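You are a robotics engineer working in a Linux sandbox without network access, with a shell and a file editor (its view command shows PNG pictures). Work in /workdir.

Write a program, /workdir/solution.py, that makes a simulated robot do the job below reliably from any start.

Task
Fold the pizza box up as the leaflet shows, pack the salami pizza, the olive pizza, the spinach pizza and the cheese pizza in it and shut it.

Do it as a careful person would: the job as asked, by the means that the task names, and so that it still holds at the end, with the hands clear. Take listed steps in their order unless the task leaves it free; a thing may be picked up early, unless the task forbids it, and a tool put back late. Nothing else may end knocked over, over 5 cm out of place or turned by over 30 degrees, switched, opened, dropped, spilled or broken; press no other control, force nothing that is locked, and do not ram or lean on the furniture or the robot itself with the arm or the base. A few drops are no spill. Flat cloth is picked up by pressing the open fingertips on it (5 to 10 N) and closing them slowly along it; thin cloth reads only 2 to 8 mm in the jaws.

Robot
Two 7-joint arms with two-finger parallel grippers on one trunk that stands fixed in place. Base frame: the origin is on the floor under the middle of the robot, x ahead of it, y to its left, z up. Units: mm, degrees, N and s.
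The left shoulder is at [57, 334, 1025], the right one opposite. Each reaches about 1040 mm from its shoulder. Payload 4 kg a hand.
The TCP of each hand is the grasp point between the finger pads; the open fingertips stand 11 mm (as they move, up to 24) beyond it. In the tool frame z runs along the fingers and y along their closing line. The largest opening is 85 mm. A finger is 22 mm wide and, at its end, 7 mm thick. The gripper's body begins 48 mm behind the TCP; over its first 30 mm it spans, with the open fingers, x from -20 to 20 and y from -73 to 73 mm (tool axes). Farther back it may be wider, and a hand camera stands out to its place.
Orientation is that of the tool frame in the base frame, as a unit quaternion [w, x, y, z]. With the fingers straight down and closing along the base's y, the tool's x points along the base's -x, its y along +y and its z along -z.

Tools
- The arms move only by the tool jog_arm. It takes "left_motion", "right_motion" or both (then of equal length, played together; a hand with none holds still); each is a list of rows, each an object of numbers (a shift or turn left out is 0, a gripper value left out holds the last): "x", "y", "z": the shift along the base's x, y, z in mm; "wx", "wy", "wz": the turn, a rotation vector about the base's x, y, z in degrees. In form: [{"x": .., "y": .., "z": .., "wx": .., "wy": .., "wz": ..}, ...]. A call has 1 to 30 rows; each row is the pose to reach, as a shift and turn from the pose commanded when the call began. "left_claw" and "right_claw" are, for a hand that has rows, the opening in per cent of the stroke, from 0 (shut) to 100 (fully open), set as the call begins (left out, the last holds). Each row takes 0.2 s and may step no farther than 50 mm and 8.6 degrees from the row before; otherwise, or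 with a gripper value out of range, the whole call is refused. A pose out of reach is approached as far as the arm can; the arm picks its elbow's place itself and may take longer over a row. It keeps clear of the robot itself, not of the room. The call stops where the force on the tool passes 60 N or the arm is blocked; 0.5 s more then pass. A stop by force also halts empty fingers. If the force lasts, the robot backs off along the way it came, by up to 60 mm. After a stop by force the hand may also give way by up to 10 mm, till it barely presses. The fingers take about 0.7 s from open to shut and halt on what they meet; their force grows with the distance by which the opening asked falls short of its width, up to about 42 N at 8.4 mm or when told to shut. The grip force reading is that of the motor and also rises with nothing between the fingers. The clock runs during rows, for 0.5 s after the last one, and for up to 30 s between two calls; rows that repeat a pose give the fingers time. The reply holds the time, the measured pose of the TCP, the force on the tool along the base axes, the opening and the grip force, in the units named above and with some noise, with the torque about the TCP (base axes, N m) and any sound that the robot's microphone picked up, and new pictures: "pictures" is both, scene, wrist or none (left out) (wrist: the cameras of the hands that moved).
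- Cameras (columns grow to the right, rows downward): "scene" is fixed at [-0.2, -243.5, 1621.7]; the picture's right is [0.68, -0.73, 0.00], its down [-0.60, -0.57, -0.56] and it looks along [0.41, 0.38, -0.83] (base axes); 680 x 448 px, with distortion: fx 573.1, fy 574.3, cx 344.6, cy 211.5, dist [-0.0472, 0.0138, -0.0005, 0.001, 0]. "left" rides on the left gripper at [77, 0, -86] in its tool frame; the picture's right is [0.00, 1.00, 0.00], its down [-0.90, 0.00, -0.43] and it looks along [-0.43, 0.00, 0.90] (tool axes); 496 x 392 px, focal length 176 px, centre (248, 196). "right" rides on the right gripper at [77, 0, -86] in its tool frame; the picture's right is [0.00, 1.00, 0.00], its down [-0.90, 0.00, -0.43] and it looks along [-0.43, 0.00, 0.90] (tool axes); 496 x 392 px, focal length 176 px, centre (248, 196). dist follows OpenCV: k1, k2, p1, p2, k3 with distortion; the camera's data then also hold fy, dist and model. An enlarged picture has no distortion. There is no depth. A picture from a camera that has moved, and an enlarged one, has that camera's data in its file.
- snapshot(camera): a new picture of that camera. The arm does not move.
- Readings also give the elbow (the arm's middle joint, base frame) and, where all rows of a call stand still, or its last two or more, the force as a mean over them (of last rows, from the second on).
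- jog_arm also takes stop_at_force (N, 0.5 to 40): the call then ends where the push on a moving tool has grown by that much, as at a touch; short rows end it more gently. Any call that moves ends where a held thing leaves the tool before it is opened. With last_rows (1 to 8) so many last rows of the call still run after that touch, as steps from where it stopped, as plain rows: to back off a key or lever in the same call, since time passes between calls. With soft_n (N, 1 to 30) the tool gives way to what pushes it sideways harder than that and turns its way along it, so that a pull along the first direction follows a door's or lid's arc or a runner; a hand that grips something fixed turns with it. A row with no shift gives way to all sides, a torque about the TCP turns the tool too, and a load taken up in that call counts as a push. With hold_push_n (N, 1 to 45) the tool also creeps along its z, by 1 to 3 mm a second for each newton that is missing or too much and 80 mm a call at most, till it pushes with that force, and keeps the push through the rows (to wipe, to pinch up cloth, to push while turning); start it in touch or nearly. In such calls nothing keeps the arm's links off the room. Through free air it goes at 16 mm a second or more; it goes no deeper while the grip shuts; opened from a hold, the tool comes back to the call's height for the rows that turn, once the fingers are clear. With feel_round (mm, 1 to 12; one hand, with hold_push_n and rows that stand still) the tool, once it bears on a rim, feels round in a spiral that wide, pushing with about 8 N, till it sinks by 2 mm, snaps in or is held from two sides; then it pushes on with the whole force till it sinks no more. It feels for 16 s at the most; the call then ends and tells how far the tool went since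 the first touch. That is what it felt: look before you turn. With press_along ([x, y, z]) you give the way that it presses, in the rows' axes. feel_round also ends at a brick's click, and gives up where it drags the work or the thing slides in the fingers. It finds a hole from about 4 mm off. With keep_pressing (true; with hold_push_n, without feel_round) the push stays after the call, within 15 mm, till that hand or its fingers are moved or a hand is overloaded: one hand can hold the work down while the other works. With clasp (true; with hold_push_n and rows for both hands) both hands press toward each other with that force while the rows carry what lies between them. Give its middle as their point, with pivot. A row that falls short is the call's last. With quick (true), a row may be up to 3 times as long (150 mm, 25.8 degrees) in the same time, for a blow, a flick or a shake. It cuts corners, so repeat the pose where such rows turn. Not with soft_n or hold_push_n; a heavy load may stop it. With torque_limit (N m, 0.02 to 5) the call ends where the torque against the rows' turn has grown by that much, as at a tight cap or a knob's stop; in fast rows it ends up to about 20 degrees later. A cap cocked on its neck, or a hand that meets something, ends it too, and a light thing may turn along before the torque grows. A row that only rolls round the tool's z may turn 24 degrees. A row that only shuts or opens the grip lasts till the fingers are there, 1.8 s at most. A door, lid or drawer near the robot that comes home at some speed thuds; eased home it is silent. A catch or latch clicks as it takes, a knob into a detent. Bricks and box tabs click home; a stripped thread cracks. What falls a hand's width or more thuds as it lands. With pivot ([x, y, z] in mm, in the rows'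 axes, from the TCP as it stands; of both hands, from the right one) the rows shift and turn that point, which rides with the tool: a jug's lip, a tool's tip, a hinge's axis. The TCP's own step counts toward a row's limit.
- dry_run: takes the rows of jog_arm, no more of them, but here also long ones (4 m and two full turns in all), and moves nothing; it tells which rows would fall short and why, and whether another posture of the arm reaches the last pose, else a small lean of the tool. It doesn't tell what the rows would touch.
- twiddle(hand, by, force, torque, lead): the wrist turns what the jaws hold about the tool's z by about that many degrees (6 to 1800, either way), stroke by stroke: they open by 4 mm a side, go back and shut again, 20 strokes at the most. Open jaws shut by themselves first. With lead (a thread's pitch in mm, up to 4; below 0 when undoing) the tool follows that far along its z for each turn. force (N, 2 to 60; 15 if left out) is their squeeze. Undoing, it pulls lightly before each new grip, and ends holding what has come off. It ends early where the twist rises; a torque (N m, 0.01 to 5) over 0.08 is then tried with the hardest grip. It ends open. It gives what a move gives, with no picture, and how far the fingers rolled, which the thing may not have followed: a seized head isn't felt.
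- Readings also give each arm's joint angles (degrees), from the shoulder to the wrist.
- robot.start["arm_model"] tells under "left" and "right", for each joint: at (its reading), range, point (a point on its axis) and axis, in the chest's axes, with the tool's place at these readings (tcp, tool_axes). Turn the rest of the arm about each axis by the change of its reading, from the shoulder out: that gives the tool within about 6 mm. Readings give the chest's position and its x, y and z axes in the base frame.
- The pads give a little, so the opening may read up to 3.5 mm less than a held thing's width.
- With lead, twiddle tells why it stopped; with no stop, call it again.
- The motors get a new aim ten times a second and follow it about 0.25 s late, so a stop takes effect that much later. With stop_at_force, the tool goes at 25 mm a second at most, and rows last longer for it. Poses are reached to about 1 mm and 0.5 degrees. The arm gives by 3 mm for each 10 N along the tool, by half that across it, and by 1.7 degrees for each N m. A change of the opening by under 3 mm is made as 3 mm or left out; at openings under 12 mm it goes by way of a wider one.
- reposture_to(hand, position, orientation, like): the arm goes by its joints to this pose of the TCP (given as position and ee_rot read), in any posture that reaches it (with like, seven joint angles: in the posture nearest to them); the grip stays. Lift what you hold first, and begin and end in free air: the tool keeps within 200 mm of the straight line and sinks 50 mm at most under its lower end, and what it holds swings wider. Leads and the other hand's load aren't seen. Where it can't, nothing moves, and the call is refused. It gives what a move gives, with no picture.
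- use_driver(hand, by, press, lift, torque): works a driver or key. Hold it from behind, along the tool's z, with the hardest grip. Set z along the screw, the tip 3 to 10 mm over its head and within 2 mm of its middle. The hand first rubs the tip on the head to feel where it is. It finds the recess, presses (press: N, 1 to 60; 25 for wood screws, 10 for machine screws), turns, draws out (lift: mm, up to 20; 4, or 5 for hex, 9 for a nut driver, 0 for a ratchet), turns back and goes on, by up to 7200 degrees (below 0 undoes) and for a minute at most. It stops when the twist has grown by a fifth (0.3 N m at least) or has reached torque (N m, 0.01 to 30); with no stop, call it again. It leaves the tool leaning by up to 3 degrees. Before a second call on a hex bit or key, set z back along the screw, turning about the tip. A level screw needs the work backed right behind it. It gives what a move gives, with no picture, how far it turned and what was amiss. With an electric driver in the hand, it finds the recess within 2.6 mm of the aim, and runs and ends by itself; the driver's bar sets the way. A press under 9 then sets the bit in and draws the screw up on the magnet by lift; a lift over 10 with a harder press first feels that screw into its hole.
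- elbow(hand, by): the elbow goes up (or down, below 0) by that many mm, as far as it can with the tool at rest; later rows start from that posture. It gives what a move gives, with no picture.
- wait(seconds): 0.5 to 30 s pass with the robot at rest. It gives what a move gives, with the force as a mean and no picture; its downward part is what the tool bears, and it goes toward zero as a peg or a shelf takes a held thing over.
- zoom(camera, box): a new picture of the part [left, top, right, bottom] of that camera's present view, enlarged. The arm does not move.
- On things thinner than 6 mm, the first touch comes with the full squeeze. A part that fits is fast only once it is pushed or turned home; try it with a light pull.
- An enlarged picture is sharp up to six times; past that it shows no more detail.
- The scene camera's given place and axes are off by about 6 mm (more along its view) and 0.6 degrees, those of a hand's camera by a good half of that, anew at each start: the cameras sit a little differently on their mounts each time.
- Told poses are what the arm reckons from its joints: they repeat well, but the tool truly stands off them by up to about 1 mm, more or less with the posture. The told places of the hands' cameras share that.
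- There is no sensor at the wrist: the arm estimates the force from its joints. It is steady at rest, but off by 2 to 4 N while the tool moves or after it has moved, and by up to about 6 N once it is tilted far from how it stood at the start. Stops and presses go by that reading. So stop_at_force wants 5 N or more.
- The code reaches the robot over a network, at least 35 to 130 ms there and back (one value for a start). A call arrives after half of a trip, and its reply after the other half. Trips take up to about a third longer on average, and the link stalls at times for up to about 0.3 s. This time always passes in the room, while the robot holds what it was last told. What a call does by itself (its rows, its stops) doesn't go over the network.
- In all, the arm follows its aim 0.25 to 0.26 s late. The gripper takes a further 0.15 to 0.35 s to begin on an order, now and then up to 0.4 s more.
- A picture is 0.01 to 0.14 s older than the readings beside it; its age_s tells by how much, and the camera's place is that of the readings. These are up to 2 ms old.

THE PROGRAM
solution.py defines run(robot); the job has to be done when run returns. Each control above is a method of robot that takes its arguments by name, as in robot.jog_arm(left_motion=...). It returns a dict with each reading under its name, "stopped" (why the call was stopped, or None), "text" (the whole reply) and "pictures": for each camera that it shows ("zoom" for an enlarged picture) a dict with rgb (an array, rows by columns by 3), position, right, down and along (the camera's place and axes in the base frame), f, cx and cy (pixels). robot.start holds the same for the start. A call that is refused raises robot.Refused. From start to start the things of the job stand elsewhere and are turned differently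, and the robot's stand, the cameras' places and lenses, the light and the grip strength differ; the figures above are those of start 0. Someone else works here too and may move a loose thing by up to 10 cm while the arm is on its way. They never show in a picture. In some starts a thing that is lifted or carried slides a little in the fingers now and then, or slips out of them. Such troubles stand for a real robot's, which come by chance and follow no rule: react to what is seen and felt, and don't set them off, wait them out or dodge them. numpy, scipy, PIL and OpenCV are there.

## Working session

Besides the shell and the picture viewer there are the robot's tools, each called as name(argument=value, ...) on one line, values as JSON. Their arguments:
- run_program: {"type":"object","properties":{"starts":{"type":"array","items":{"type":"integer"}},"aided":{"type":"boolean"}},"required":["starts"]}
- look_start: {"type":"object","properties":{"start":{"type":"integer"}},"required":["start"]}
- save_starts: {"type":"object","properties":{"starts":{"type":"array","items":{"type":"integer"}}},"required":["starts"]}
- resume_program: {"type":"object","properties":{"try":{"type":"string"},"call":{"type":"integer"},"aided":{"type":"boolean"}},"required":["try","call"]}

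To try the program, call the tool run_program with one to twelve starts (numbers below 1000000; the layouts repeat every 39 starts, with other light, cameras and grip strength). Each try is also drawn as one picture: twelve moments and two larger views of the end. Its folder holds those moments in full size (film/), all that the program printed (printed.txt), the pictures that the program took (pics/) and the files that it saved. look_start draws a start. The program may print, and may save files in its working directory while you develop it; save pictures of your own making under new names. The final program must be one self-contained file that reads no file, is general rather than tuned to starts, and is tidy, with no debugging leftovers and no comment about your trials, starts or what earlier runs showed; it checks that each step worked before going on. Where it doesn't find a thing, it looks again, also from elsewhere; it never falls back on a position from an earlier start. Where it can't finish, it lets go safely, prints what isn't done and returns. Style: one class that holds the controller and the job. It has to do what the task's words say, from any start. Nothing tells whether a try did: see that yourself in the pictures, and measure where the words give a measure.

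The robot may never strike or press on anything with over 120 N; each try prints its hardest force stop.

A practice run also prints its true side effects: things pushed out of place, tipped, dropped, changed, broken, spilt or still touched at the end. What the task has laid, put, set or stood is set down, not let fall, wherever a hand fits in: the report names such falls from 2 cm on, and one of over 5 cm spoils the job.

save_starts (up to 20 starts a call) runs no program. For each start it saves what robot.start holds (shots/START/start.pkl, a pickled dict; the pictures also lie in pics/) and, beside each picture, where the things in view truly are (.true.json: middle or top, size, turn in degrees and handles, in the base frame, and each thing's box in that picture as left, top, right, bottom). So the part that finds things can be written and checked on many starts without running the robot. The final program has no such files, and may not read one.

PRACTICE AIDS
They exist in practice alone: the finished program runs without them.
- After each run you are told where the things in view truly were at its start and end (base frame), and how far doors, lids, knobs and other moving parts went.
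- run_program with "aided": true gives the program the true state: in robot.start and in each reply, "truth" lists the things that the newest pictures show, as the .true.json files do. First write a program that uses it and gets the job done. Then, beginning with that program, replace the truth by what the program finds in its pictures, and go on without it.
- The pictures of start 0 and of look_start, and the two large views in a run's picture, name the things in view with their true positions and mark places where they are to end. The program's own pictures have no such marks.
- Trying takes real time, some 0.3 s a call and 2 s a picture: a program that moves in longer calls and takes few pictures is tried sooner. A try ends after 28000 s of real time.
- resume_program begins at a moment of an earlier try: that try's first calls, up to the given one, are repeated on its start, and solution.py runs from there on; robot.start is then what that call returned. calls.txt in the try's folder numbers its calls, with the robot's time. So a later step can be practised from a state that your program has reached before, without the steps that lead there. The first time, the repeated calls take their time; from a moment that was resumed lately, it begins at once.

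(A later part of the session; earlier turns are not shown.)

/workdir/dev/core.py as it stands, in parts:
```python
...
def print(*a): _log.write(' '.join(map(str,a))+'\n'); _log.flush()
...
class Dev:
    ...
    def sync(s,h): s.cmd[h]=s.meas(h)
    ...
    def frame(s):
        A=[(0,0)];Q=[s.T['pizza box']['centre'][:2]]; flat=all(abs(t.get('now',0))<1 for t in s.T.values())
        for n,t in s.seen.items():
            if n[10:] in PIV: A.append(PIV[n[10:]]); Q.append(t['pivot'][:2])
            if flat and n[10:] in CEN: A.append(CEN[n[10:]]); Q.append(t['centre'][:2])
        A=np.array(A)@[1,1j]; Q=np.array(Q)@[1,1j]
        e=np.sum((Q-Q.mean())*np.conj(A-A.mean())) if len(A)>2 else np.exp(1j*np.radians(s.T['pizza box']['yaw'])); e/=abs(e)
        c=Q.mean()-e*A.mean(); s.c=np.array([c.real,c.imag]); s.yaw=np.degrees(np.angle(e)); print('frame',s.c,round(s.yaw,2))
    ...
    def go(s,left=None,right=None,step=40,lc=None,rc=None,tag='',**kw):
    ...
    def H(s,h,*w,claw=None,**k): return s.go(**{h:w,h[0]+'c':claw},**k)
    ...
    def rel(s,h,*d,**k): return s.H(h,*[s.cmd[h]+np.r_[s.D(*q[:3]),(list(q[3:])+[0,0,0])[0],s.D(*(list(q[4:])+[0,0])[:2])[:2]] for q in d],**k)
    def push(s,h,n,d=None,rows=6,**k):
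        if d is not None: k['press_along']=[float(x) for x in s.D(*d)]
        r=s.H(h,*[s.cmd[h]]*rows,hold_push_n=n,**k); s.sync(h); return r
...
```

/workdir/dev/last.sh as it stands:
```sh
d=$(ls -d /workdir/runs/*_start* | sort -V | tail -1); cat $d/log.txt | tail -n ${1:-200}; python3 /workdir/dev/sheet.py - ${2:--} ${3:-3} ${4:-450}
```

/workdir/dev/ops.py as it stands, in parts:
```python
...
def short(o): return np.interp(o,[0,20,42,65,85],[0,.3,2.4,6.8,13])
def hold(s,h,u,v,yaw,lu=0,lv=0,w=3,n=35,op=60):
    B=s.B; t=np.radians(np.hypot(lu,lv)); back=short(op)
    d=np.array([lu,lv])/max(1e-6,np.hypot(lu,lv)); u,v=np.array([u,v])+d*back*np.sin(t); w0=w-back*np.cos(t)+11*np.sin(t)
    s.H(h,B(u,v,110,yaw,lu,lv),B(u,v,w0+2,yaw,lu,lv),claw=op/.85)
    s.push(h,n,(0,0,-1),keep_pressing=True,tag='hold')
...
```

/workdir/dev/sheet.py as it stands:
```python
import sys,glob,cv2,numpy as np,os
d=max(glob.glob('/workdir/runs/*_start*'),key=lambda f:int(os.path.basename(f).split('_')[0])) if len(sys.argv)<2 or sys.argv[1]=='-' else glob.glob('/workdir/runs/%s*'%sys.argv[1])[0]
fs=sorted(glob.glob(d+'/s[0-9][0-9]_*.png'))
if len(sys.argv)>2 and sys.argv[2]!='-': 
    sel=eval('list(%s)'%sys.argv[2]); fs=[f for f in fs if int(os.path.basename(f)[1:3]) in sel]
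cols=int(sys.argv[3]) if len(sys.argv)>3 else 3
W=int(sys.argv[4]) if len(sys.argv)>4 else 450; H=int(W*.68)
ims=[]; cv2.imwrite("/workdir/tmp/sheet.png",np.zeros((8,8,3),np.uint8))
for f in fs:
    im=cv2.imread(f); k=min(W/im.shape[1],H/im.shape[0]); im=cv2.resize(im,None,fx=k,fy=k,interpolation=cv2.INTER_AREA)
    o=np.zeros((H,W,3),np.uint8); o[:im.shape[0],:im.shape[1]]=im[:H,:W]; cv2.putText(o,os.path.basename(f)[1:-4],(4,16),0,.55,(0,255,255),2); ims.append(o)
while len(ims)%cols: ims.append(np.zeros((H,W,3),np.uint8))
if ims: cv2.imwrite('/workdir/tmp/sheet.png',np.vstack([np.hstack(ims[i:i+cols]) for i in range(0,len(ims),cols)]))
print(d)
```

run_program(starts=[18], aided=true)

```text
start 18: the program crashed; ended at 48 s after 25 calls; force stops 0; side effects: pizza box is still touched; picture: runs/018_start18/film.png
truly, at the start (base frame, mm): pizza box middle [409.0, 117.0, 741.0], turned 10.0 degrees; salami pizza middle [366.0, -270.0, 760.0], turned -94.0 degrees; pizza box inside top [408.0, 119.0, 743.0], turned 10.0 degrees; olive pizza middle [367.0, -186.0, 760.0], turned -92.0 degrees; spinach pizza middle [480.0, -272.0, 760.0], turned -90.0 degrees; cheese pizza middle [481.0, -188.0, 760.0], turned -88.0 degrees; pizza box front wall middle [430.0, -2.0, 741.0], turned to -0.0 degrees (shut 90.0, open 0.0); pizza box wall top middle [435.0, -29.0, 741.0], turned to -0.0 degrees (shut 90.0, open 0.0); pizza box right front ear middle [544.0, 17.0, 741.0], turned to -0.0 degrees (shut 90.0, open 0.0); serving board middle [423.0, -229.0, 745.0], turned -91.0 degrees; pizza box right side middle [523.0, 138.0, 741.0], turned to 0.0 degrees (shut 90.0, open 0.0); pizza box inner wall middle [440.0, -55.0, 741.0], turned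 to 0.0 degrees (shut 90.0, open 0.0); green shaker lid middle [670.0, -200.0, 820.0], turned -90.0 degrees; pizza box left front ear middle [317.0, -24.0, 741.0], turned to -0.0 degrees (shut 90.0, open 0.0); pizza box left side middle [295.0, 96.0, 741.0], turned to 0.0 degrees (shut 90.0, open 0.0); leaflet middle [717.0, 64.0, 873.0], turned -86.0 degrees
truly, at the end (base frame, mm): pizza box middle [413.0, 117.0, 741.0], turned 11.0 degrees; salami pizza middle [366.0, -270.0, 760.0], turned -94.0 degrees; pizza box inside top [413.0, 118.0, 743.0], turned 11.0 degrees; olive pizza middle [367.0, -186.0, 760.0], turned -92.0 degrees; spinach pizza middle [480.0, -272.0, 760.0], turned -90.0 degrees; cheese pizza middle [481.0, -188.0, 760.0], turned -88.0 degrees; pizza box left side middle [300.0, 95.0, 742.0], turned to 0.1 degrees (shut 90.0, open 0.0); pizza box back wall middle [390.0, 235.0, 741.0], turned to 0.0 degrees (shut 90.0, open 0.0); pizza box right side middle [527.0, 139.0, 742.0], turned to 0.0 degrees (shut 90.0, open 0.0); pizza box left front ear middle [323.0, -26.0, 742.0], turned to 0.0 degrees (shut 90.0, open 0.0); pizza box right back ear middle [504.0, 257.0, 742.0], turned to 0.1 degrees (shut 90.0, open 0.0); pizza box front wall middle [436.0, -2.0, 742.0], turned to 0.1 degrees (shut 90.0, open 0.0); pizza box left back ear middle [277.0, 213.0, 742.0], turned to 0.0 degrees (shut 90.0, open 0.0); pizza box wall top middle [442.0, -29.0, 742.0], turned to -0.0 degrees (shut 90.0, open 0.0); pizza box right front ear middle [550.0, 19.0, 742.0], turned to 0.0 degrees (shut 90.0, open 0.0); pizza box inner wall middle [447.0, -55.0, 742.0], turned to -0.0 degrees (shut 90.0, open 0.0)
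truly, parts that move: pizza box front wall turns from 90 (shut) to 0 (open) degrees: -0 at the start, -0 to 0.1 on the way, 0.1 at the end; pizza box wall top turns from 90 (shut) to 0 (open) degrees: -0 at the start, -0 to -0 on the way, -0 at the end; pizza box right front ear turns from 90 (shut) to 0 (open) degrees: -0 at the start, -0 to -0 on the way, 0 at the end; pizza box right side turns from 90 (shut) to 0 (open) degrees: 0 at the start, 0 to 0 on the way, 0 at the end; pizza box inner wall turns from 90 (shut) to 0 (open) degrees: 0 at the start, 0 to 0 on the way, -0 at the end; pizza box left front ear turns from 90 (shut) to 0 (open) degrees: -0 at the start, -0 to -0 on the way, 0 at the end; pizza box left side turns from 90 (shut) to 0 (open) degrees: 0 at the start, 0 to 0.1 on the way, 0.1 at the end; pizza box back wall turns from 90 (shut) to 0 (open) degrees: -0 at the start, -0 to -0 on the way, 0 at the end
Traceback (most recent call last):
  File "solution.py", line 158, in run
    over(s,'right',hg,(-1,0),48.1,-270,dwell=15)
    ~~~~^^^^^^^^^^^^^^^^^^^^^^^^^^^^^^^^^^^^^^^^
  File "solution.py", line 139, in over
    s.H(h,*way,way[-1],tag='over')
    ~~~^^^^^^^^^^^^^^^^^^^^^^^^^^^
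  File "solution.py", line 89, in H
    def H(s,h,*w,claw=None,**k): return s.go(**{h:w,h[0]+'c':claw},**k)
                                        ~~~~^^^^^^^^^^^^^^^^^^^^^^^^^^^
  File "solution.py", line 62, in go
    P={h:s.rows(h,w,step) for h,w in (('left',left),('right',right)) if w is not None}
         ~~~~~~^^^^^^^^^^
  File "solution.py", line 58, in rows
    n=int(max(np.linalg.norm(tcp(b)-tcp(a))/step,np.linalg.norm(b[:3]-a[:3])/step,np.hypot(b[3]-a[3],np.linalg.norm(b[4:]-a[4:]))/7.5)-1e-6)+1
      ~~~^^^^^^^^^^^^^^^^^^^^^^^^^^^^^^^^^^^^^^^^^^^^^^^^^^^^^^^^^^^^^^^^^^^^^^^^^^^^^^^^^^^^^^^^^^^^^^^^^^^^^^^^^^^^^^^^^^^^^^^^^^^^^^^^^^^
ValueError: cannot convert float NaN to integer
```

```bash
cd /workdir; dev/last.sh 200 - 3 450 | cut -c1-230 | grep -E "edge|lift|T:|hold|over|ear|off|reach"
```

```text
      T: box [409.0, 117.0, 741.0] yaw 10.0 tilt 0
#4 12.3s hold L [ 15.1  11.6   2.7 269.9  -0.1 -30.4] F[-1.5  3.7 34.7] o62.4 
#8 17.9s edge R [-144.1  -34.8   -0.4 -269.7   -0.7   -0.1] F[-10.4   0.9   7.4] o0.0 
#9 20.9s lift R [-123.   -34.8   32.2 -270.     0.     0. ] F[-1.2  0.8 -2.1] o0.0 
      T: box [411.0, 117.0, 741.0] yaw 11.0 tilt 0 front_wall=0.1
#10 21.9s off False R [-159.2  -35.    32.4 -269.9    0.1    0.1] F[-1.2  2.4 -3.3] o0.0 
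#13 26.6s edge R [-144.4  -34.9   -0.7 -269.7   -0.4   -0. ] F[-10.7   2.3   7.8] o0.0 
#14 29.6s lift R [-125.3  -34.5   31.3 -270.     0.1    0.1] F[-0.6  2.4 -2.5] o0.0 
#15 30.6s off False R [-161.4  -35.3   31.2 -269.9    0.2   -0. ] F[-0.7  1.6  0.8] o0.0 
#18 35.2s edge R [-144.4  -34.8   -0.4 -269.7   -0.7   -0.3] F[-10.4   1.3   6.9] o0.0 
      T: box [412.0, 117.0, 741.0] yaw 11.0 tilt 0
#19 38.2s lift R [-124.6  -34.4   31.1 -270.1   -0.1   -0.1] F[-1.9  2.  -2.2] o0.0 
      T: Lside=0.1
#20 39.2s off False R [-160.5  -34.4   31.6 -270.1    0.1   -0.1] F[ 0.   2.2 -0.7] o0.0 
#23 44.1s edge R [-144.4  -34.4   -0.3 -269.8   -1.1    0. ] F[-11.2   1.    6.5] o0.0 
      T: Lside=-0.0
#24 47.1s lift R [-123.3  -35.1   31.2 -270.1   -0.4    0.1] F[ 0.2  3.  -0.9] o0.0 
      T: box [413.0, 117.0, 741.0] yaw 11.0 tilt 0 Lside=0.1 Rback_ear=0.1
#25 48.0s off False R [-159.7  -35.4   30.7 -270.1   -0.3    0.2] F[-1.6  1.9  0.1] o0.0 
```

View /workdir/tmp/sheet.png

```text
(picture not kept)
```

```bash
cd /workdir && ls && cat dev/core.py dev/ops.py dev/e1.py dev/last.sh
```

```text
dev
pics
runs
shots
solution.py
start0
tmp
import numpy as np, cv2, pickle
from scipy.spatial.transform import Rotation as Ro
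DOWN=Ro.from_quat([0,1,0,0])
TIP=24.0
def Rq(q): return Ro.from_quat([q[1],q[2],q[3],q[0]])
def ori(s): return Ro.from_rotvec([s[5],-s[4],0],degrees=True)*Ro.from_euler('z',s[3],degrees=True)*DOWN
def tcp(s): return s[:3]-ori(s).apply([0,0,TIP])
def state(p,R,near):
    z=R.apply([0,0,1]); h=np.hypot(z[0],z[1]); t=np.degrees(np.arctan2(h,-z[2]))
    l=z[:2]/max(h,1e-9)*t
    Y=Ro.from_rotvec([l[1],-l[0],0],degrees=True).inv()*R*DOWN.inv()
    y=Y.as_rotvec(degrees=True)[2]; y+=360*round((near-y)/360)
    return np.r_[np.array(p)+z*TIP,y,l]
_log=open('log.txt','w')
def print(*a): _log.write(' '.join(map(str,a))+'\n'); _log.flush()
PIV={'left side':(-91.5,0),'right side':(91.5,0),'back wall':(0,96.6),'front wall':(0,-96.6)}
CEN={'left side':(-115.6,0),'right side':(115.6,0),'back wall':(0,120.7),'front wall':(0,-120.7),'left back ear':(-115.6,120.2),'right back ear':(115.6,120.2),'left front ear':(-115.5,-122.5),'right front ear':(115.5,-122.5),'wall top':(0,-148),'inner wall':(0,-175.2),'lid':(0,236.4),'right lid wing':(106.3,239.3),'left lid wing':(-106.3,239.3)}
np.set_printoptions(precision=1,suppress=True,linewidth=200)
class Dev:
    # state: tip xyz, yaw, pointing lean (x,y) degrees
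    def __init__(s,robot,yaws=(0,0)):
        s.robot=robot; s.r=robot.start; s.cmd={}; s.n=0; s.calls=0; s.T={}
        for h,y in zip(('left','right'),yaws): s.cmd[h]=np.r_[0,0,0,y,0,0.]; s.sync(h)
        s.table=740.; s.c=None; s.truth(s.r)
    def meas(s,h): return state(s.r[h+'_position'],Rq(s.r[h+'_ee_rot']),s.cmd[h][3])
    def sync(s,h): s.cmd[h]=s.meas(h)
    def truth(s,r):
        tr=r.get('truth')
        if not tr: return
        if isinstance(tr,dict): tr=tr.get('things',tr)
        out=[]; s.seen={t['name']:t for t in tr}
        for t in tr:
            o=s.T.get(t['name']); s.T[t['name']]=t
            if 'now' in t and (o['now'] if o else 0)!=t['now']: out.append('%s=%.1f'%(t['name'][10:].replace('left ','L').replace('right ','R').replace(' ','_'),t['now']))
            if t['name']=='pizza box' and (not o or any(o[k]!=t[k] for k in ('centre','yaw','tilt'))): out.insert(0,'box %s yaw %s tilt %s'%(t['centre'],t['yaw'],t['tilt']))
        if out: print('      T:',' '.join(dict.fromkeys(out)))
    def frame(s):
        A=[(0,0)];Q=[s.T['pizza box']['centre'][:2]]; flat=all(abs(t.get('now',0))<1 for t in s.T.values())
        for n,t in s.seen.items():
            if n[10:] in PIV: A.append(PIV[n[10:]]); Q.append(t['pivot'][:2])
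            if flat and n[10:] in CEN: A.append(CEN[n[10:]]); Q.append(t['centre'][:2])
        A=np.array(A)@[1,1j]; Q=np.array(Q)@[1,1j]
        e=np.sum((Q-Q.mean())*np.conj(A-A.mean())) if len(A)>2 else np.exp(1j*np.radians(s.T['pizza box']['yaw'])); e/=abs(e)
        c=Q.mean()-e*A.mean(); s.c=np.array([c.real,c.imag]); s.yaw=np.degrees(np.angle(e)); print('frame',s.c,round(s.yaw,2))
    def B(s,u,v,w,yaw=0,lu=0,lv=0):
        a=np.radians(s.yaw); M=np.array([[np.cos(a),-np.sin(a)],[np.sin(a),np.cos(a)]])
        return np.r_[s.c+M@[u,v],s.table+w,yaw+s.yaw,M@[lu,lv]]
    def inB(s,st):
        a=np.radians(s.yaw); M=np.array([[np.cos(a),np.sin(a)],[-np.sin(a),np.cos(a)]])
        return np.r_[M@(st[:2]-s.c),st[2]-s.table,st[3]-s.yaw,M@st[4:6]]
    def force(s,h):
        a=np.radians(s.yaw); M=np.array([[np.cos(a),np.sin(a),0],[-np.sin(a),np.cos(a),0],[0,0,1]])
        return M@s.r[h+'_wrist_force']
    def rows(s,h,way,step):
        out=[];a=s.cmd[h]
        for b in way:
            b=np.array(b,float)
            n=int(max(np.linalg.norm(tcp(b)-tcp(a))/step,np.linalg.norm(b[:3]-a[:3])/step,np.hypot(b[3]-a[3],np.linalg.norm(b[4:]-a[4:]))/7.5)-1e-6)+1
            out+=[a+(b-a)*i/n for i in range(1,n+1)]; a=b
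        return out
    def go(s,left=None,right=None,step=40,lc=None,rc=None,tag='',**kw):
        P={h:s.rows(h,w,step) for h,w in (('left',left),('right',right)) if w is not None}
        N=max(map(len,P.values()))
        for h in P: P[h]+=[P[h][-1]]*(N-len(P[h]))
        i=0
        while i<N:
            j=min(N,i+30)
            while any(abs(P[h][k][3]-s.cmd[h][3])>165 for h in P for k in range(i,j)): j-=1
            a={}
            for h in P:
                p0=tcp(s.cmd[h]);R0=ori(s.cmd[h]).inv()
                a[h+'_motion']=[dict(zip(('x','y','z','wx','wy','wz'),map(float,np.r_[tcp(q)-p0,(ori(q)*R0).as_rotvec(degrees=True)]))) for q in P[h][i:j]]
                c=lc if h=='left' else rc
                if c is not None: a[h+'_claw']=float(c)
            k=dict(kw)
            if j<N: k.pop('pictures',None)
            s.r=s.robot.jog_arm(**a,**k); s.calls+=1
            for h in P: s.cmd[h]=P[h][j-1].copy()
            msg=' '.join('%s %s F%s o%.1f'%(h[0].upper(),s.inB(s.meas(h)),s.force(h),s.r[h+'_opening']) for h in P)
            extra=[l for l in s.r['text'].split('\n') if not l.startswith(('time_s','left_','right_','chest','left joints','right joints','truth'))]
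            print('#%d %.1fs %s'%(s.calls,s.r['time_s'],tag),msg,' | '.join(extra).replace('the force on the tool changed by as much as was asked; the commanded pose now lies on the row\'s line, as far along as the tool got','touch')[:200])
            s.truth(s.r)
            if s.r['stopped']:
                for h in P: s.sync(h)
                return s.r['stopped']
            i=j
    def L(s,*w,**k): return s.go(left=w,**k)
    def R(s,*w,**k): return s.go(right=w,**k)
    def H(s,h,*w,claw=None,**k): return s.go(**{h:w,h[0]+'c':claw},**k)
    def D(s,u,v,w=0): return s.B(u,v,w)[:3]-s.B(0,0,0)[:3]
    def rel(s,h,*d,**k): return s.H(h,*[s.cmd[h]+np.r_[s.D(*q[:3]),(list(q[3:])+[0,0,0])[0],s.D(*(list(q[4:])+[0,0])[:2])[:2]] for q in d],**k)
    def push(s,h,n,d=None,rows=6,**k):
        if d is not None: k['press_along']=[float(x) for x in s.D(*d)]
        r=s.H(h,*[s.cmd[h]]*rows,hold_push_n=n,**k); s.sync(h); return r
    def zoom(s,name,cam,box):
        r=s.robot.zoom(camera=cam,box=box); s.calls+=1; s.n+=1; cv2.imwrite('s%02d_%s.png'%(s.n,name),r['pictures']['zoom']['rgb'][:,:,::-1]); s.truth(r)
    def shot(s,name,at=(0,0,20),rad=190,cam='scene'):
        if cam=='scene':
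            p=s.robot.start['pictures'].get('scene') if not hasattr(s,'scam') else s.scam
            d=s.B(*at)[:3]-p['position']; z=d@p['along']; x=d@p['right']/z*p['f']+p['cx']; y=d@p['down']/z*p['f']+p['cy']; r=rad/z*p['f']
            box=[max(0,x-r),max(0,y-r*.66),min(680,x+r),min(448,y+r*.66)]
            r=s.robot.zoom(camera='scene',box=[int(b) for b in box]); im=r['pictures']['zoom']['rgb']
        else:
            r=s.robot.snapshot(camera=cam); im=r['pictures'][cam]['rgb']
        s.calls+=1; s.n+=1; cv2.imwrite('s%02d_%s.png'%(s.n,name),im[:,:,::-1]); print('#%d shot %d %s'%(s.calls,s.n,name)); s.truth(r)
        return r
def rot2(a): a=np.radians(a); return np.array([np.cos(a),np.sin(a)])
def short(o): return np.interp(o,[0,20,42,65,85],[0,.3,2.4,6.8,13])
def hold(s,h,u,v,yaw,lu=0,lv=0,w=3,n=35,op=60):
    B=s.B; t=np.radians(np.hypot(lu,lv)); back=short(op)
    d=np.array([lu,lv])/max(1e-6,np.hypot(lu,lv)); u,v=np.array([u,v])+d*back*np.sin(t); w0=w-back*np.cos(t)+11*np.sin(t)
    s.H(h,B(u,v,110,yaw,lu,lv),B(u,v,w0+2,yaw,lu,lv),claw=op/.85)
    s.push(h,n,(0,0,-1),keep_pressing=True,tag='hold')
def unhold(s,h,up=110):
    s.rel(h,(0,0,32),(0,0,32)); s.sync(h); q=s.inB(s.cmd[h]); q[2]=up; s.H(h,s.B(*q))
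def lift(s,h,hinge,out,L,yaw,to=45,N=12):
    B=s.B; hinge=np.array(hinge,float); out=np.array(out,float)
    P=lambda d,w:B(*(hinge+out*d),w,yaw)
    s.H(h,P(L+12,80),claw=0)
    for k in range(4):
        s.H(h,P(L+12,3))
        s.H(h,P(L+12,-5),step=1,stop_at_force=5,tag='table')
        s.push(h,N,(*-out,-.2),rows=8,tag='edge')
        d0=(s.inB(s.cmd[h])[:2]-hinge)@out-6.5-L
        ang=np.degrees(np.cumsum([1.5,1.5,2,2,3,3,4,4,5]+[6]*20)/L); ang=np.r_[ang[ang<to-2],to,to]
        s.rel(h,*[(*(out*L*(np.cos(t)-1)),L*np.sin(t)) for t in np.radians(ang)],tag='lift')
        ok=s.force(h)[:2]@out>4
        s.rel(h,(*(out*12),0),(*(out*(L*(1-np.cos(np.radians(to)))+22)),0),tag='off %s'%ok); s.sync(h)
        if ok: return hinge+out*d0
        s.frame()
def over(s,h,hinge,out,L,yaw,to=133,frm=12,dwell=0):
    B=s.B; hinge=np.array(hinge,float); out=np.array(out,float)
    P=lambda d,w:B(*(hinge+out*d),w,yaw)
    way=[P(L+18,12),P(L+18,2)]
    for a in np.r_[frm,np.arange(25,to-4,12),to]:
        c,n=rot2(a); r=L if a<=90 else np.interp(a,[90,105],[L-7,L-9])
        w=max(2,1.5+L*n-15) if a<=90 else 1.5+r*n-8
        way.append(P(r*c+1.5*n+12.5-np.interp(a,[10,30],[0,2]),w))
    s.H(h,*way,way[-1],tag='over')
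    if dwell:
        r_=s.robot.wait(seconds=dwell); s.calls+=1; s.truth(r_)
    s.H(h,P(0,35),P(35,45),P(40,75),tag='off')
def ear(s,h,su,sv,yaw,to=160,side=72,r=40,R=13):
    B=s.B; t=np.radians(side); up=np.array([su*np.cos(t),0,np.sin(t)]); inn=np.array([-su*np.sin(t),0,np.cos(t)]); al=np.array([0,sv,0.])
    H=np.array([su*91.5,sv*93.2,1.5]); way=[]
    for a in np.r_[-15,np.linspace(0,to,11)]:
        c,n=rot2(a); e=al*c+inn*n; nn=al*n-inn*c
        hh=np.interp(a,[60,120],[42,20]); p=H+up*hh+e*r; nh=nn[:2]/np.linalg.norm(nn[:2])
        way.append(B(*(p[:2]+nh*R),np.interp(a,[0,60],[14,24]),yaw))
    top=way[0].copy(); top[2]=s.table+85
    s.H(h,top,*way,way[-1],claw=0,tag='ear')
    q=s.inB(way[-1]); s.H(h,B(q[0]-su*8,q[1],q[2]+10,yaw),B(q[0]-su*20,q[1]+sv*10,70,yaw),B(q[0]-su*20,q[1]+sv*10,85,yaw),tag='off')
def run(robot):
    s=Dev(robot); s.frame(); B=s.B
    s.go(left=[B(15,40,150,270,0,-30)],right=[B(-152,-60,120,-270)],lc=70,rc=0)
    hold(s,'left',15,15,270,0,-30)
    hg=lift(s,'right',(-91.5,-35),(-1,0),48.1,-270)
    over(s,'right',hg,(-1,0),48.1,-270,dwell=15)
    unhold(s,'left'); s.frame()
    s.go(left=[B(152,35,120,270)],right=[B(-15,-40,120,-270,0,30)],lc=0,rc=70)
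    hold(s,'right',-15,-15,-270,0,30)
    hg=lift(s,'left',(91.5,35),(1,0),48.1,270)
    over(s,'left',hg,(1,0),48.1,270)
    s.frame()
    s.shot('side2')
    ear(s,'left',1,1,270); ear(s,'left',-1,1,270)
    unhold(s,'right'); s.frame()
    s.go(left=[B(0,40,120,270,0,-30)],right=[B(0,-150,120,-270)],lc=70,rc=0)
    hold(s,'left',0,15,270,0,-30)
    ear(s,'right',1,-1,-270); ear(s,'right',-1,-1,-270)
    s.R(B(0,-200,150,-270))
    s.shot('ears'); s.shot('ears',cam='right')
d=$(ls -d /workdir/runs/*_start* | sort -V | tail -1); cat $d/log.txt | tail -n ${1:-200}; python3 /workdir/dev/sheet.py - ${2:--} ${3:-3} ${4:-450}
```

```bash
cd /workdir && ls runs tmp shots/0 shots/0/pics start0 start0/pics; cat runs/018_start18/log.txt | head -120
```

```text
runs:
003_start2
004_start2
005_start2
006_start0
007_start18
008_start18
009_start18
010_start18
011_start18
012_start18
013_start18
014_start18
015_start18
016_start18
017_start18
018_start18

shots/0:
pics
start.pkl

shots/0/pics:
000_left.json
000_left.png
000_left.true.json
000_right.json
000_right.png
000_right.true.json
000_scene.json
000_scene.png
000_scene.true.json

start0:
pics

start0/pics:
000_left.json
000_left.png
000_right.json
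000_right.png
000_scene.json
000_scene.png

tmp:
a.png
b.png
geo.py
hand.py
lay.py
m0.png
m1.png
m2.png
mont.py
sheet.png
stitch.py
      T: box [409.0, 117.0, 741.0] yaw 10.0 tilt 0
frame [408.9 117. ] 10.22
#1 5.0s  L [ 24.3  -6.4 180.6 152.2   0.  -17.2] F[ 1.7 -1.1 -0.9] o59.2 R [ -95.9 -181.   164.1 -173.5   -0.1    0.1] F[-0.9  2.1 -0.1] o0.0 
#2 8.8s  L [ 14.6  39.8 150.1 269.9  -0.  -29.8] F[ 2.3 -1.   0. ] o59.2 R [-152.   -60.3  119.6 -270.1    0.     0. ] F[-2.1  1.6  0.4] o0.0 
#3 10.5s  L [ 14.6  12.5   5.3 269.9  -0.  -29.8] F[ 1.5 -0.3 -0.7] o59.2 
#4 12.3s hold L [ 15.1  11.6   2.7 269.9  -0.1 -30.4] F[-1.5  3.7 34.7] o62.4 
#5 13.3s  R [-151.3  -34.3   79.6 -270.1    0.1   -0.1] F[0.6 2.  1. ] o0.0 
#6 14.3s  R [-151.6  -34.1    3.1 -270.1    0.     0. ] F[-2.6  3.1 -2.4] o0.0 
#7 15.7s table R [-152.2  -34.8    0.7 -270.1    0.     0. ] F[-0.6  1.8 -1.7] o0.0 stopped in row 4 (right hand): touch
#8 17.9s edge R [-144.1  -34.8   -0.4 -269.7   -0.7   -0.1] F[-10.4   0.9   7.4] o0.0 
#9 20.9s lift R [-123.   -34.8   32.2 -270.     0.     0. ] F[-1.2  0.8 -2.1] o0.0 
      T: box [411.0, 117.0, 741.0] yaw 11.0 tilt 0 front_wall=0.1
#10 21.9s off False R [-159.2  -35.    32.4 -269.9    0.1    0.1] F[-1.2  2.4 -3.3] o0.0 
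frame [411.1 117.1] 10.72
#11 22.6s  R [-152.   -35.1    2.1 -269.9    0.     0. ] F[-0.9  1.5 -0.9] o0.0 
#12 24.5s table R [-152.5  -34.5   -0.7 -269.9    0.2   -0. ] F[-1.2  1.  -2.1] o0.0 stopped in row 6 (right hand): touch
#13 26.6s edge R [-144.4  -34.9   -0.7 -269.7   -0.4   -0. ] F[-10.7   2.3   7.8] o0.0 
#14 29.6s lift R [-125.3  -34.5   31.3 -270.     0.1    0.1] F[-0.6  2.4 -2.5] o0.0 
#15 30.6s off False R [-161.4  -35.3   31.2 -269.9    0.2   -0. ] F[-0.7  1.6  0.8] o0.0 
frame [411.4 117. ] 10.77
#16 31.4s  R [-152.1  -34.8    3.4 -270.1   -0.1   -0.1] F[-1.7  2.3 -1.7] o0.0 
#17 33.0s table R [-152.3  -34.5    0.3 -270.1   -0.1   -0.2] F[ 0.3  3.5 -1.8] o0.0 stopped in row 5 (right hand): touch
#18 35.2s edge R [-144.4  -34.8   -0.4 -269.7   -0.7   -0.3] F[-10.4   1.3   6.9] o0.0 
      T: box [412.0, 117.0, 741.0] yaw 11.0 tilt 0
#19 38.2s lift R [-124.6  -34.4   31.1 -270.1   -0.1   -0.1] F[-1.9  2.  -2.2] o0.0 
      T: Lside=0.1
#20 39.2s off False R [-160.5  -34.4   31.6 -270.1    0.1   -0.1] F[ 0.   2.2 -0.7] o0.0 
frame [412.  116.9] 10.85
#21 39.9s  R [-151.   -35.     2.4 -270.1   -0.4    0.1] F[ 0.9  0.9 -2.2] o0.0 
#22 41.9s table R [-152.5  -34.9   -0.6 -270.1   -0.4    0.1] F[-0.6  2.  -2.5] o0.0 stopped in row 7 (right hand): touch
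#23 44.1s edge R [-144.4  -34.4   -0.3 -269.8   -1.1    0. ] F[-11.2   1.    6.5] o0.0 
      T: Lside=-0.0
#24 47.1s lift R [-123.3  -35.1   31.2 -270.1   -0.4    0.1] F[ 0.2  3.  -0.9] o0.0 
      T: box [413.0, 117.0, 741.0] yaw 11.0 tilt 0 Lside=0.1 Rback_ear=0.1
#25 48.0s off False R [-159.7  -35.4   30.7 -270.1   -0.3    0.2] F[-1.6  1.9  0.1] o0.0 
frame [413.3 116.8] 11.02
```

View /workdir/start0/pics/000_scene.png

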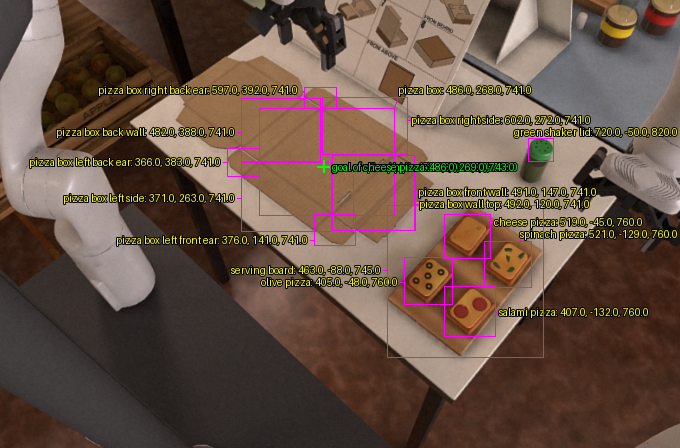

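```bash
cd /workdir && ls runs/018_start18 runs/018_start18/* pics | head -80; cat shots/18/pics/000_scene.true.json | head -c 5000
```

```text
runs/018_start18/calls.txt
runs/018_start18/film.png
runs/018_start18/log.txt
runs/018_start18/printed.txt
runs/018_start18/solution.py

pics:

runs/018_start18:
calls.txt
film
film.png
log.txt
pics
printed.txt
solution.py

runs/018_start18/film:
00_0s.png
01_9s.png
02_9s.png
03_14s.png
04_21s.png
05_27s.png
06_27s.png
07_33s.png
08_38s.png
09_44s.png
10_44s.png
11_48s.png

runs/018_start18/pics:
000_left.json
000_left.png
000_right.json
000_right.png
000_scene.json
000_scene.png
{"time_s": 0.0, "things": [{"name": "pizza box", "centre": [409.0, 117.0, 741.0], "size": [183.0, 193.0, 3.0], "yaw": 10.0, "tilt": 0, "foot_top_z": [740.0, 743.0], "box": [247, 154, 399, 274]}, {"name": "salami pizza", "centre": [366.0, -270.0, 760.0], "size": [51.0, 71.0, 19.0], "yaw": -94.0, "tilt": 0, "foot_top_z": [750.0, 769.0]}, {"name": "pizza box inside", "top": [408.0, 119.0, 743.0], "size": [156.0, 156.0], "yaw": 10.0}, {"name": "olive pizza", "centre": [367.0, -186.0, 760.0], "size": [51.0, 71.0, 19.0], "yaw": -92.0, "tilt": 0, "foot_top_z": [750.0, 769.0], "box": [388, 323, 447, 372]}, {"name": "spinach pizza", "centre": [480.0, -272.0, 760.0], "size": [51.0, 71.0, 19.0], "yaw": -90.0, "tilt": 0, "foot_top_z": [750.0, 769.0], "box": [487, 325, 546, 361]}, {"name": "cheese pizza", "centre": [481.0, -188.0, 760.0], "size": [51.0, 71.0, 19.0], "yaw": -88.0, "tilt": 0, "foot_top_z": [750.0, 769.0], "box": [449, 284, 505, 335]}, {"name": "pizza box front wall", "centre": [430.0, -2.0, 741.0], "moves": "turns", "axis": [-0.98, -0.18, 0.0], "pivot": [426.0, 22.0, 741.0], "now": -0.0, "shut_open": [90.0, 0.0], "box": [325, 210, 422, 293]}, {"name":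 "pizza box wall top", "centre": [435.0, -29.0, 741.0], "moves": "turns", "axis": [-0.98, -0.18, 0.0], "pivot": [435.0, -25.0, 741.0], "now": -0.0, "shut_open": [90.0, 0.0], "box": [348, 226, 423, 293]}, {"name": "pizza box right front ear", "centre": [544.0, 17.0, 741.0], "handles": [[544.0, -6.0, 741.0]], "moves": "turns", "axis": [-0.98, -0.18, 0.0], "pivot": [540.0, 46.0, 741.0], "now": -0.0, "shut_open": [90.0, 0.0], "box": [399, 194, 438, 227]}, {"name": "serving board", "centre": [423.0, -229.0, 745.0], "size": [150.0, 250.0, 10.0], "yaw": -91.0, "tilt": 0, "foot_top_z": [740.0, 750.0], "box": [366, 276, 563, 384]}, {"name": "pizza box right side", "centre": [523.0, 138.0, 741.0], "moves": "turns", "axis": [0.18, -0.98, 0.0], "pivot": [499.0, 133.0, 741.0], "now": 0.0, "shut_open": [90.0, 0.0], "box": [323, 142, 417, 209]}, {"name": "pizza box inner wall", "centre": [440.0, -55.0, 741.0], "handles": [[443.0, -71.0, 741.0]], "moves": "turns", "axis": [-0.98, -0.18, 0.0], "pivot": [436.0, -32.0, 741.0], "now": 0.0, "shut_open": [90.0, 0.0], "box": [351, 228, 444, 311]}, {"name": "green shaker lid", "centre": [670.0, -200.0, 820.0], "size": [42.0, 42.0, 15.0], "yaw": -90.0, "tilt": 0, "foot_top_z": [812.0, 827.0]}, {"name": "pizza box left front ear", "centre": [317.0, -24.0, 741.0], "handles": [[331.0, -45.0, 741.0]], "moves": "turns", "axis": [-0.98, -0.18, 0.0], "pivot": [311.0, 5.0, 741.0], "now": -0.0, "shut_open": [90.0, 0.0], "box": [303, 274, 349, 310]}, {"name": "pizza box left side", "centre": [295.0, 96.0, 741.0], "moves": "turns", "axis": [-0.18, 0.98, 0.0], "pivot": [319.0, 101.0, 741.0], "now": 0.0, "shut_open": [90.0, 0.0], "box": [227, 209, 324, 292]}, {"name": "leaflet", "centre": [717.0, 64.0, 873.0], "size": [420.0, 193.0, 265.0], "yaw": -86.0, "tilt":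 0, "foot_top_z": [740.0, 1005.0], "box": [363, -31, 597, 250]}]}
```

```bash
cd /workdir && cat > dev/e1.py <<'EOF'
def trial(s,h,name,op,tilt,N,down,v=-35,yaw=-270,steps=(1,1,1,1,2,2,2)):
    B=s.B; s.frame(); print('=====',name)
    # outer finger's working face at distance d from the hinge
    off=6.5 if op==0 else -op/2
    dz=-short(op)+(op/2+7 if op else 6.5)*np.sin(np.radians(tilt))
    P=lambda d,w:B(-91.5-d-off,v,w+dz,yaw,tilt,0)
    s.quiet=True
    s.H(h,P(53,25),P(53,4),claw=op/.85)
    s.H(h,P(53,4),P(53,4))
    s.H(h,P(53,-5),step=1,stop_at_force=6,tag='table')
    s.quiet=False
    s.rel(h,(0,0,0),(0,0,0),tag='rest')
    s.push(h,N,(1,0,-down),rows=10,tag='edge')
    for d in steps: s.rel(h,(0,0,d),tag='up')
    s.quiet=True
    s.rel(h,(-14,0,0)); s.sync(h)
def run(robot):
    s=Dev(robot); s.frame(); B=s.B
    s.go(left=[B(15,40,150,270,0,-30)],right=[B(-152,-60,120,-270)],lc=70,rc=0)
    hold(s,'left',15,15,270,0,-30)
    trial(s,'right','back N12 down.2',0,0,12,.2)
    trial(s,'right','back N13',0,0,13,0)
    trial(s,'right','inner60 t4 N13',60,4,13,0,v=-60)
    trial(s,'right','inner60 t4 N18',60,4,18,0,v=-60)
EOF
python3 - <<'EOF'
import re
p='/workdir/dev/core.py'; t=open(p).read()
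t=t.replace("print('#%d %.1fs %s'%(s.calls,s.r['time_s'],tag),msg,","if not s.quiet or (s.r['stopped'] and 'stop_at_force' not in kw): print('#%d %.0fs %s'%(s.calls,s.r['time_s'],tag),msg,")
t=t.replace("s.n=0; s.calls=0;","s.n=0; s.quiet=False; s.calls=0;")
open(p,'w').write(t)
EOF
cat dev/core.py dev/ops.py dev/e1.py > solution.py
```

```text
(no output)
```

run_program(starts=[18], aided=true)

```text
start 18: the program ran to its end; ended at 69 s after 56 calls; force stops 0; side effects: pizza box is still touched; picture: runs/019_start18/film.png
truly, at the start (base frame, mm): pizza box middle [409.0, 117.0, 741.0], turned 10.0 degrees; salami pizza middle [366.0, -270.0, 760.0], turned -94.0 degrees; pizza box inside top [408.0, 119.0, 743.0], turned 10.0 degrees; olive pizza middle [367.0, -186.0, 760.0], turned -92.0 degrees; spinach pizza middle [480.0, -272.0, 760.0], turned -90.0 degrees; cheese pizza middle [481.0, -188.0, 760.0], turned -88.0 degrees; pizza box front wall middle [430.0, -2.0, 741.0], turned to -0.0 degrees (shut 90.0, open 0.0); pizza box wall top middle [435.0, -29.0, 741.0], turned to -0.0 degrees (shut 90.0, open 0.0); pizza box right front ear middle [544.0, 17.0, 741.0], turned to -0.0 degrees (shut 90.0, open 0.0); serving board middle [423.0, -229.0, 745.0], turned -91.0 degrees; pizza box right side middle [523.0, 138.0, 741.0], turned to 0.0 degrees (shut 90.0, open 0.0); pizza box inner wall middle [440.0, -55.0, 741.0], turned to 0.0 degrees (shut 90.0, open 0.0); green shaker lid middle [670.0, -200.0, 820.0], turned -90.0 degrees; pizza box left front ear middle [317.0, -24.0, 741.0], turned to -0.0 degrees (shut 90.0, open 0.0); pizza box left side middle [295.0, 96.0, 741.0], turned to 0.0 degrees (shut 90.0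, open 0.0); leaflet middle [717.0, 64.0, 873.0], turned -86.0 degrees
truly, at the end (base frame, mm): pizza box middle [420.0, 119.0, 741.0], turned 12.0 degrees; salami pizza middle [366.0, -270.0, 760.0], turned -94.0 degrees; pizza box inside top [420.0, 121.0, 743.0], turned 12.0 degrees; olive pizza middle [367.0, -186.0, 760.0], turned -92.0 degrees; spinach pizza middle [480.0, -272.0, 760.0], turned -90.0 degrees; cheese pizza middle [481.0, -188.0, 760.0], turned -88.0 degrees; pizza box left side middle [308.0, 94.0, 741.0], turned to -0.0 degrees (shut 90.0, open 0.0); pizza box left front ear middle [334.0, -26.0, 742.0], turned to 0.0 degrees (shut 90.0, open 0.0); pizza box back wall middle [394.0, 237.0, 741.0], turned to 0.0 degrees (shut 90.0, open 0.0); pizza box right side middle [533.0, 144.0, 742.0], turned to 0.0 degrees (shut 90.0, open 0.0); pizza box front wall middle [447.0, 1.0, 742.0], turned to 0.1 degrees (shut 90.0, open 0.0); pizza box right back ear middle [507.0, 261.0, 742.0], turned to 0.1 degrees (shut 90.0, open 0.0); pizza box wall top middle [453.0, -26.0, 742.0], turned to -0.0 degrees (shut 90.0, open 0.0); pizza box left back ear middle [282.0, 211.0, 742.0], turned to 0.1 degrees (shut 90.0, open 0.0); pizza box inner wall middle [458.0, -52.0, 742.0], turned to -0.0 degrees (shut 90.0, open 0.0); pizza box right front ear middle [560.0, 24.0, 742.0], turned to 0.1 degrees (shut 90.0, open 0.0)
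truly, parts that move: pizza box front wall turns from 90 (shut) to 0 (open) degrees: -0 at the start, -0 to 0.1 on the way, 0.1 at the end; pizza box wall top turns from 90 (shut) to 0 (open) degrees: -0 at the start, -0 to -0 on the way, -0 at the end; pizza box right front ear turns from 90 (shut) to 0 (open) degrees: -0 at the start, -0 to 0.1 on the way, 0.1 at the end; pizza box right side turns from 90 (shut) to 0 (open) degrees: 0 at the start, 0 to 0 on the way, 0 at the end; pizza box inner wall turns from 90 (shut) to 0 (open) degrees: 0 at the start, 0 to 0 on the way, -0 at the end; pizza box left front ear turns from 90 (shut) to 0 (open) degrees: -0 at the start, -0 to -0 on the way, 0 at the end; pizza box left side turns from 90 (shut) to 0 (open) degrees: 0 at the start, 0 to 9.5 on the way, -0 at the end; pizza box back wall turns from 90 (shut) to 0 (open) degrees: -0 at the start, -0 to -0 on the way, 0 at the end
```

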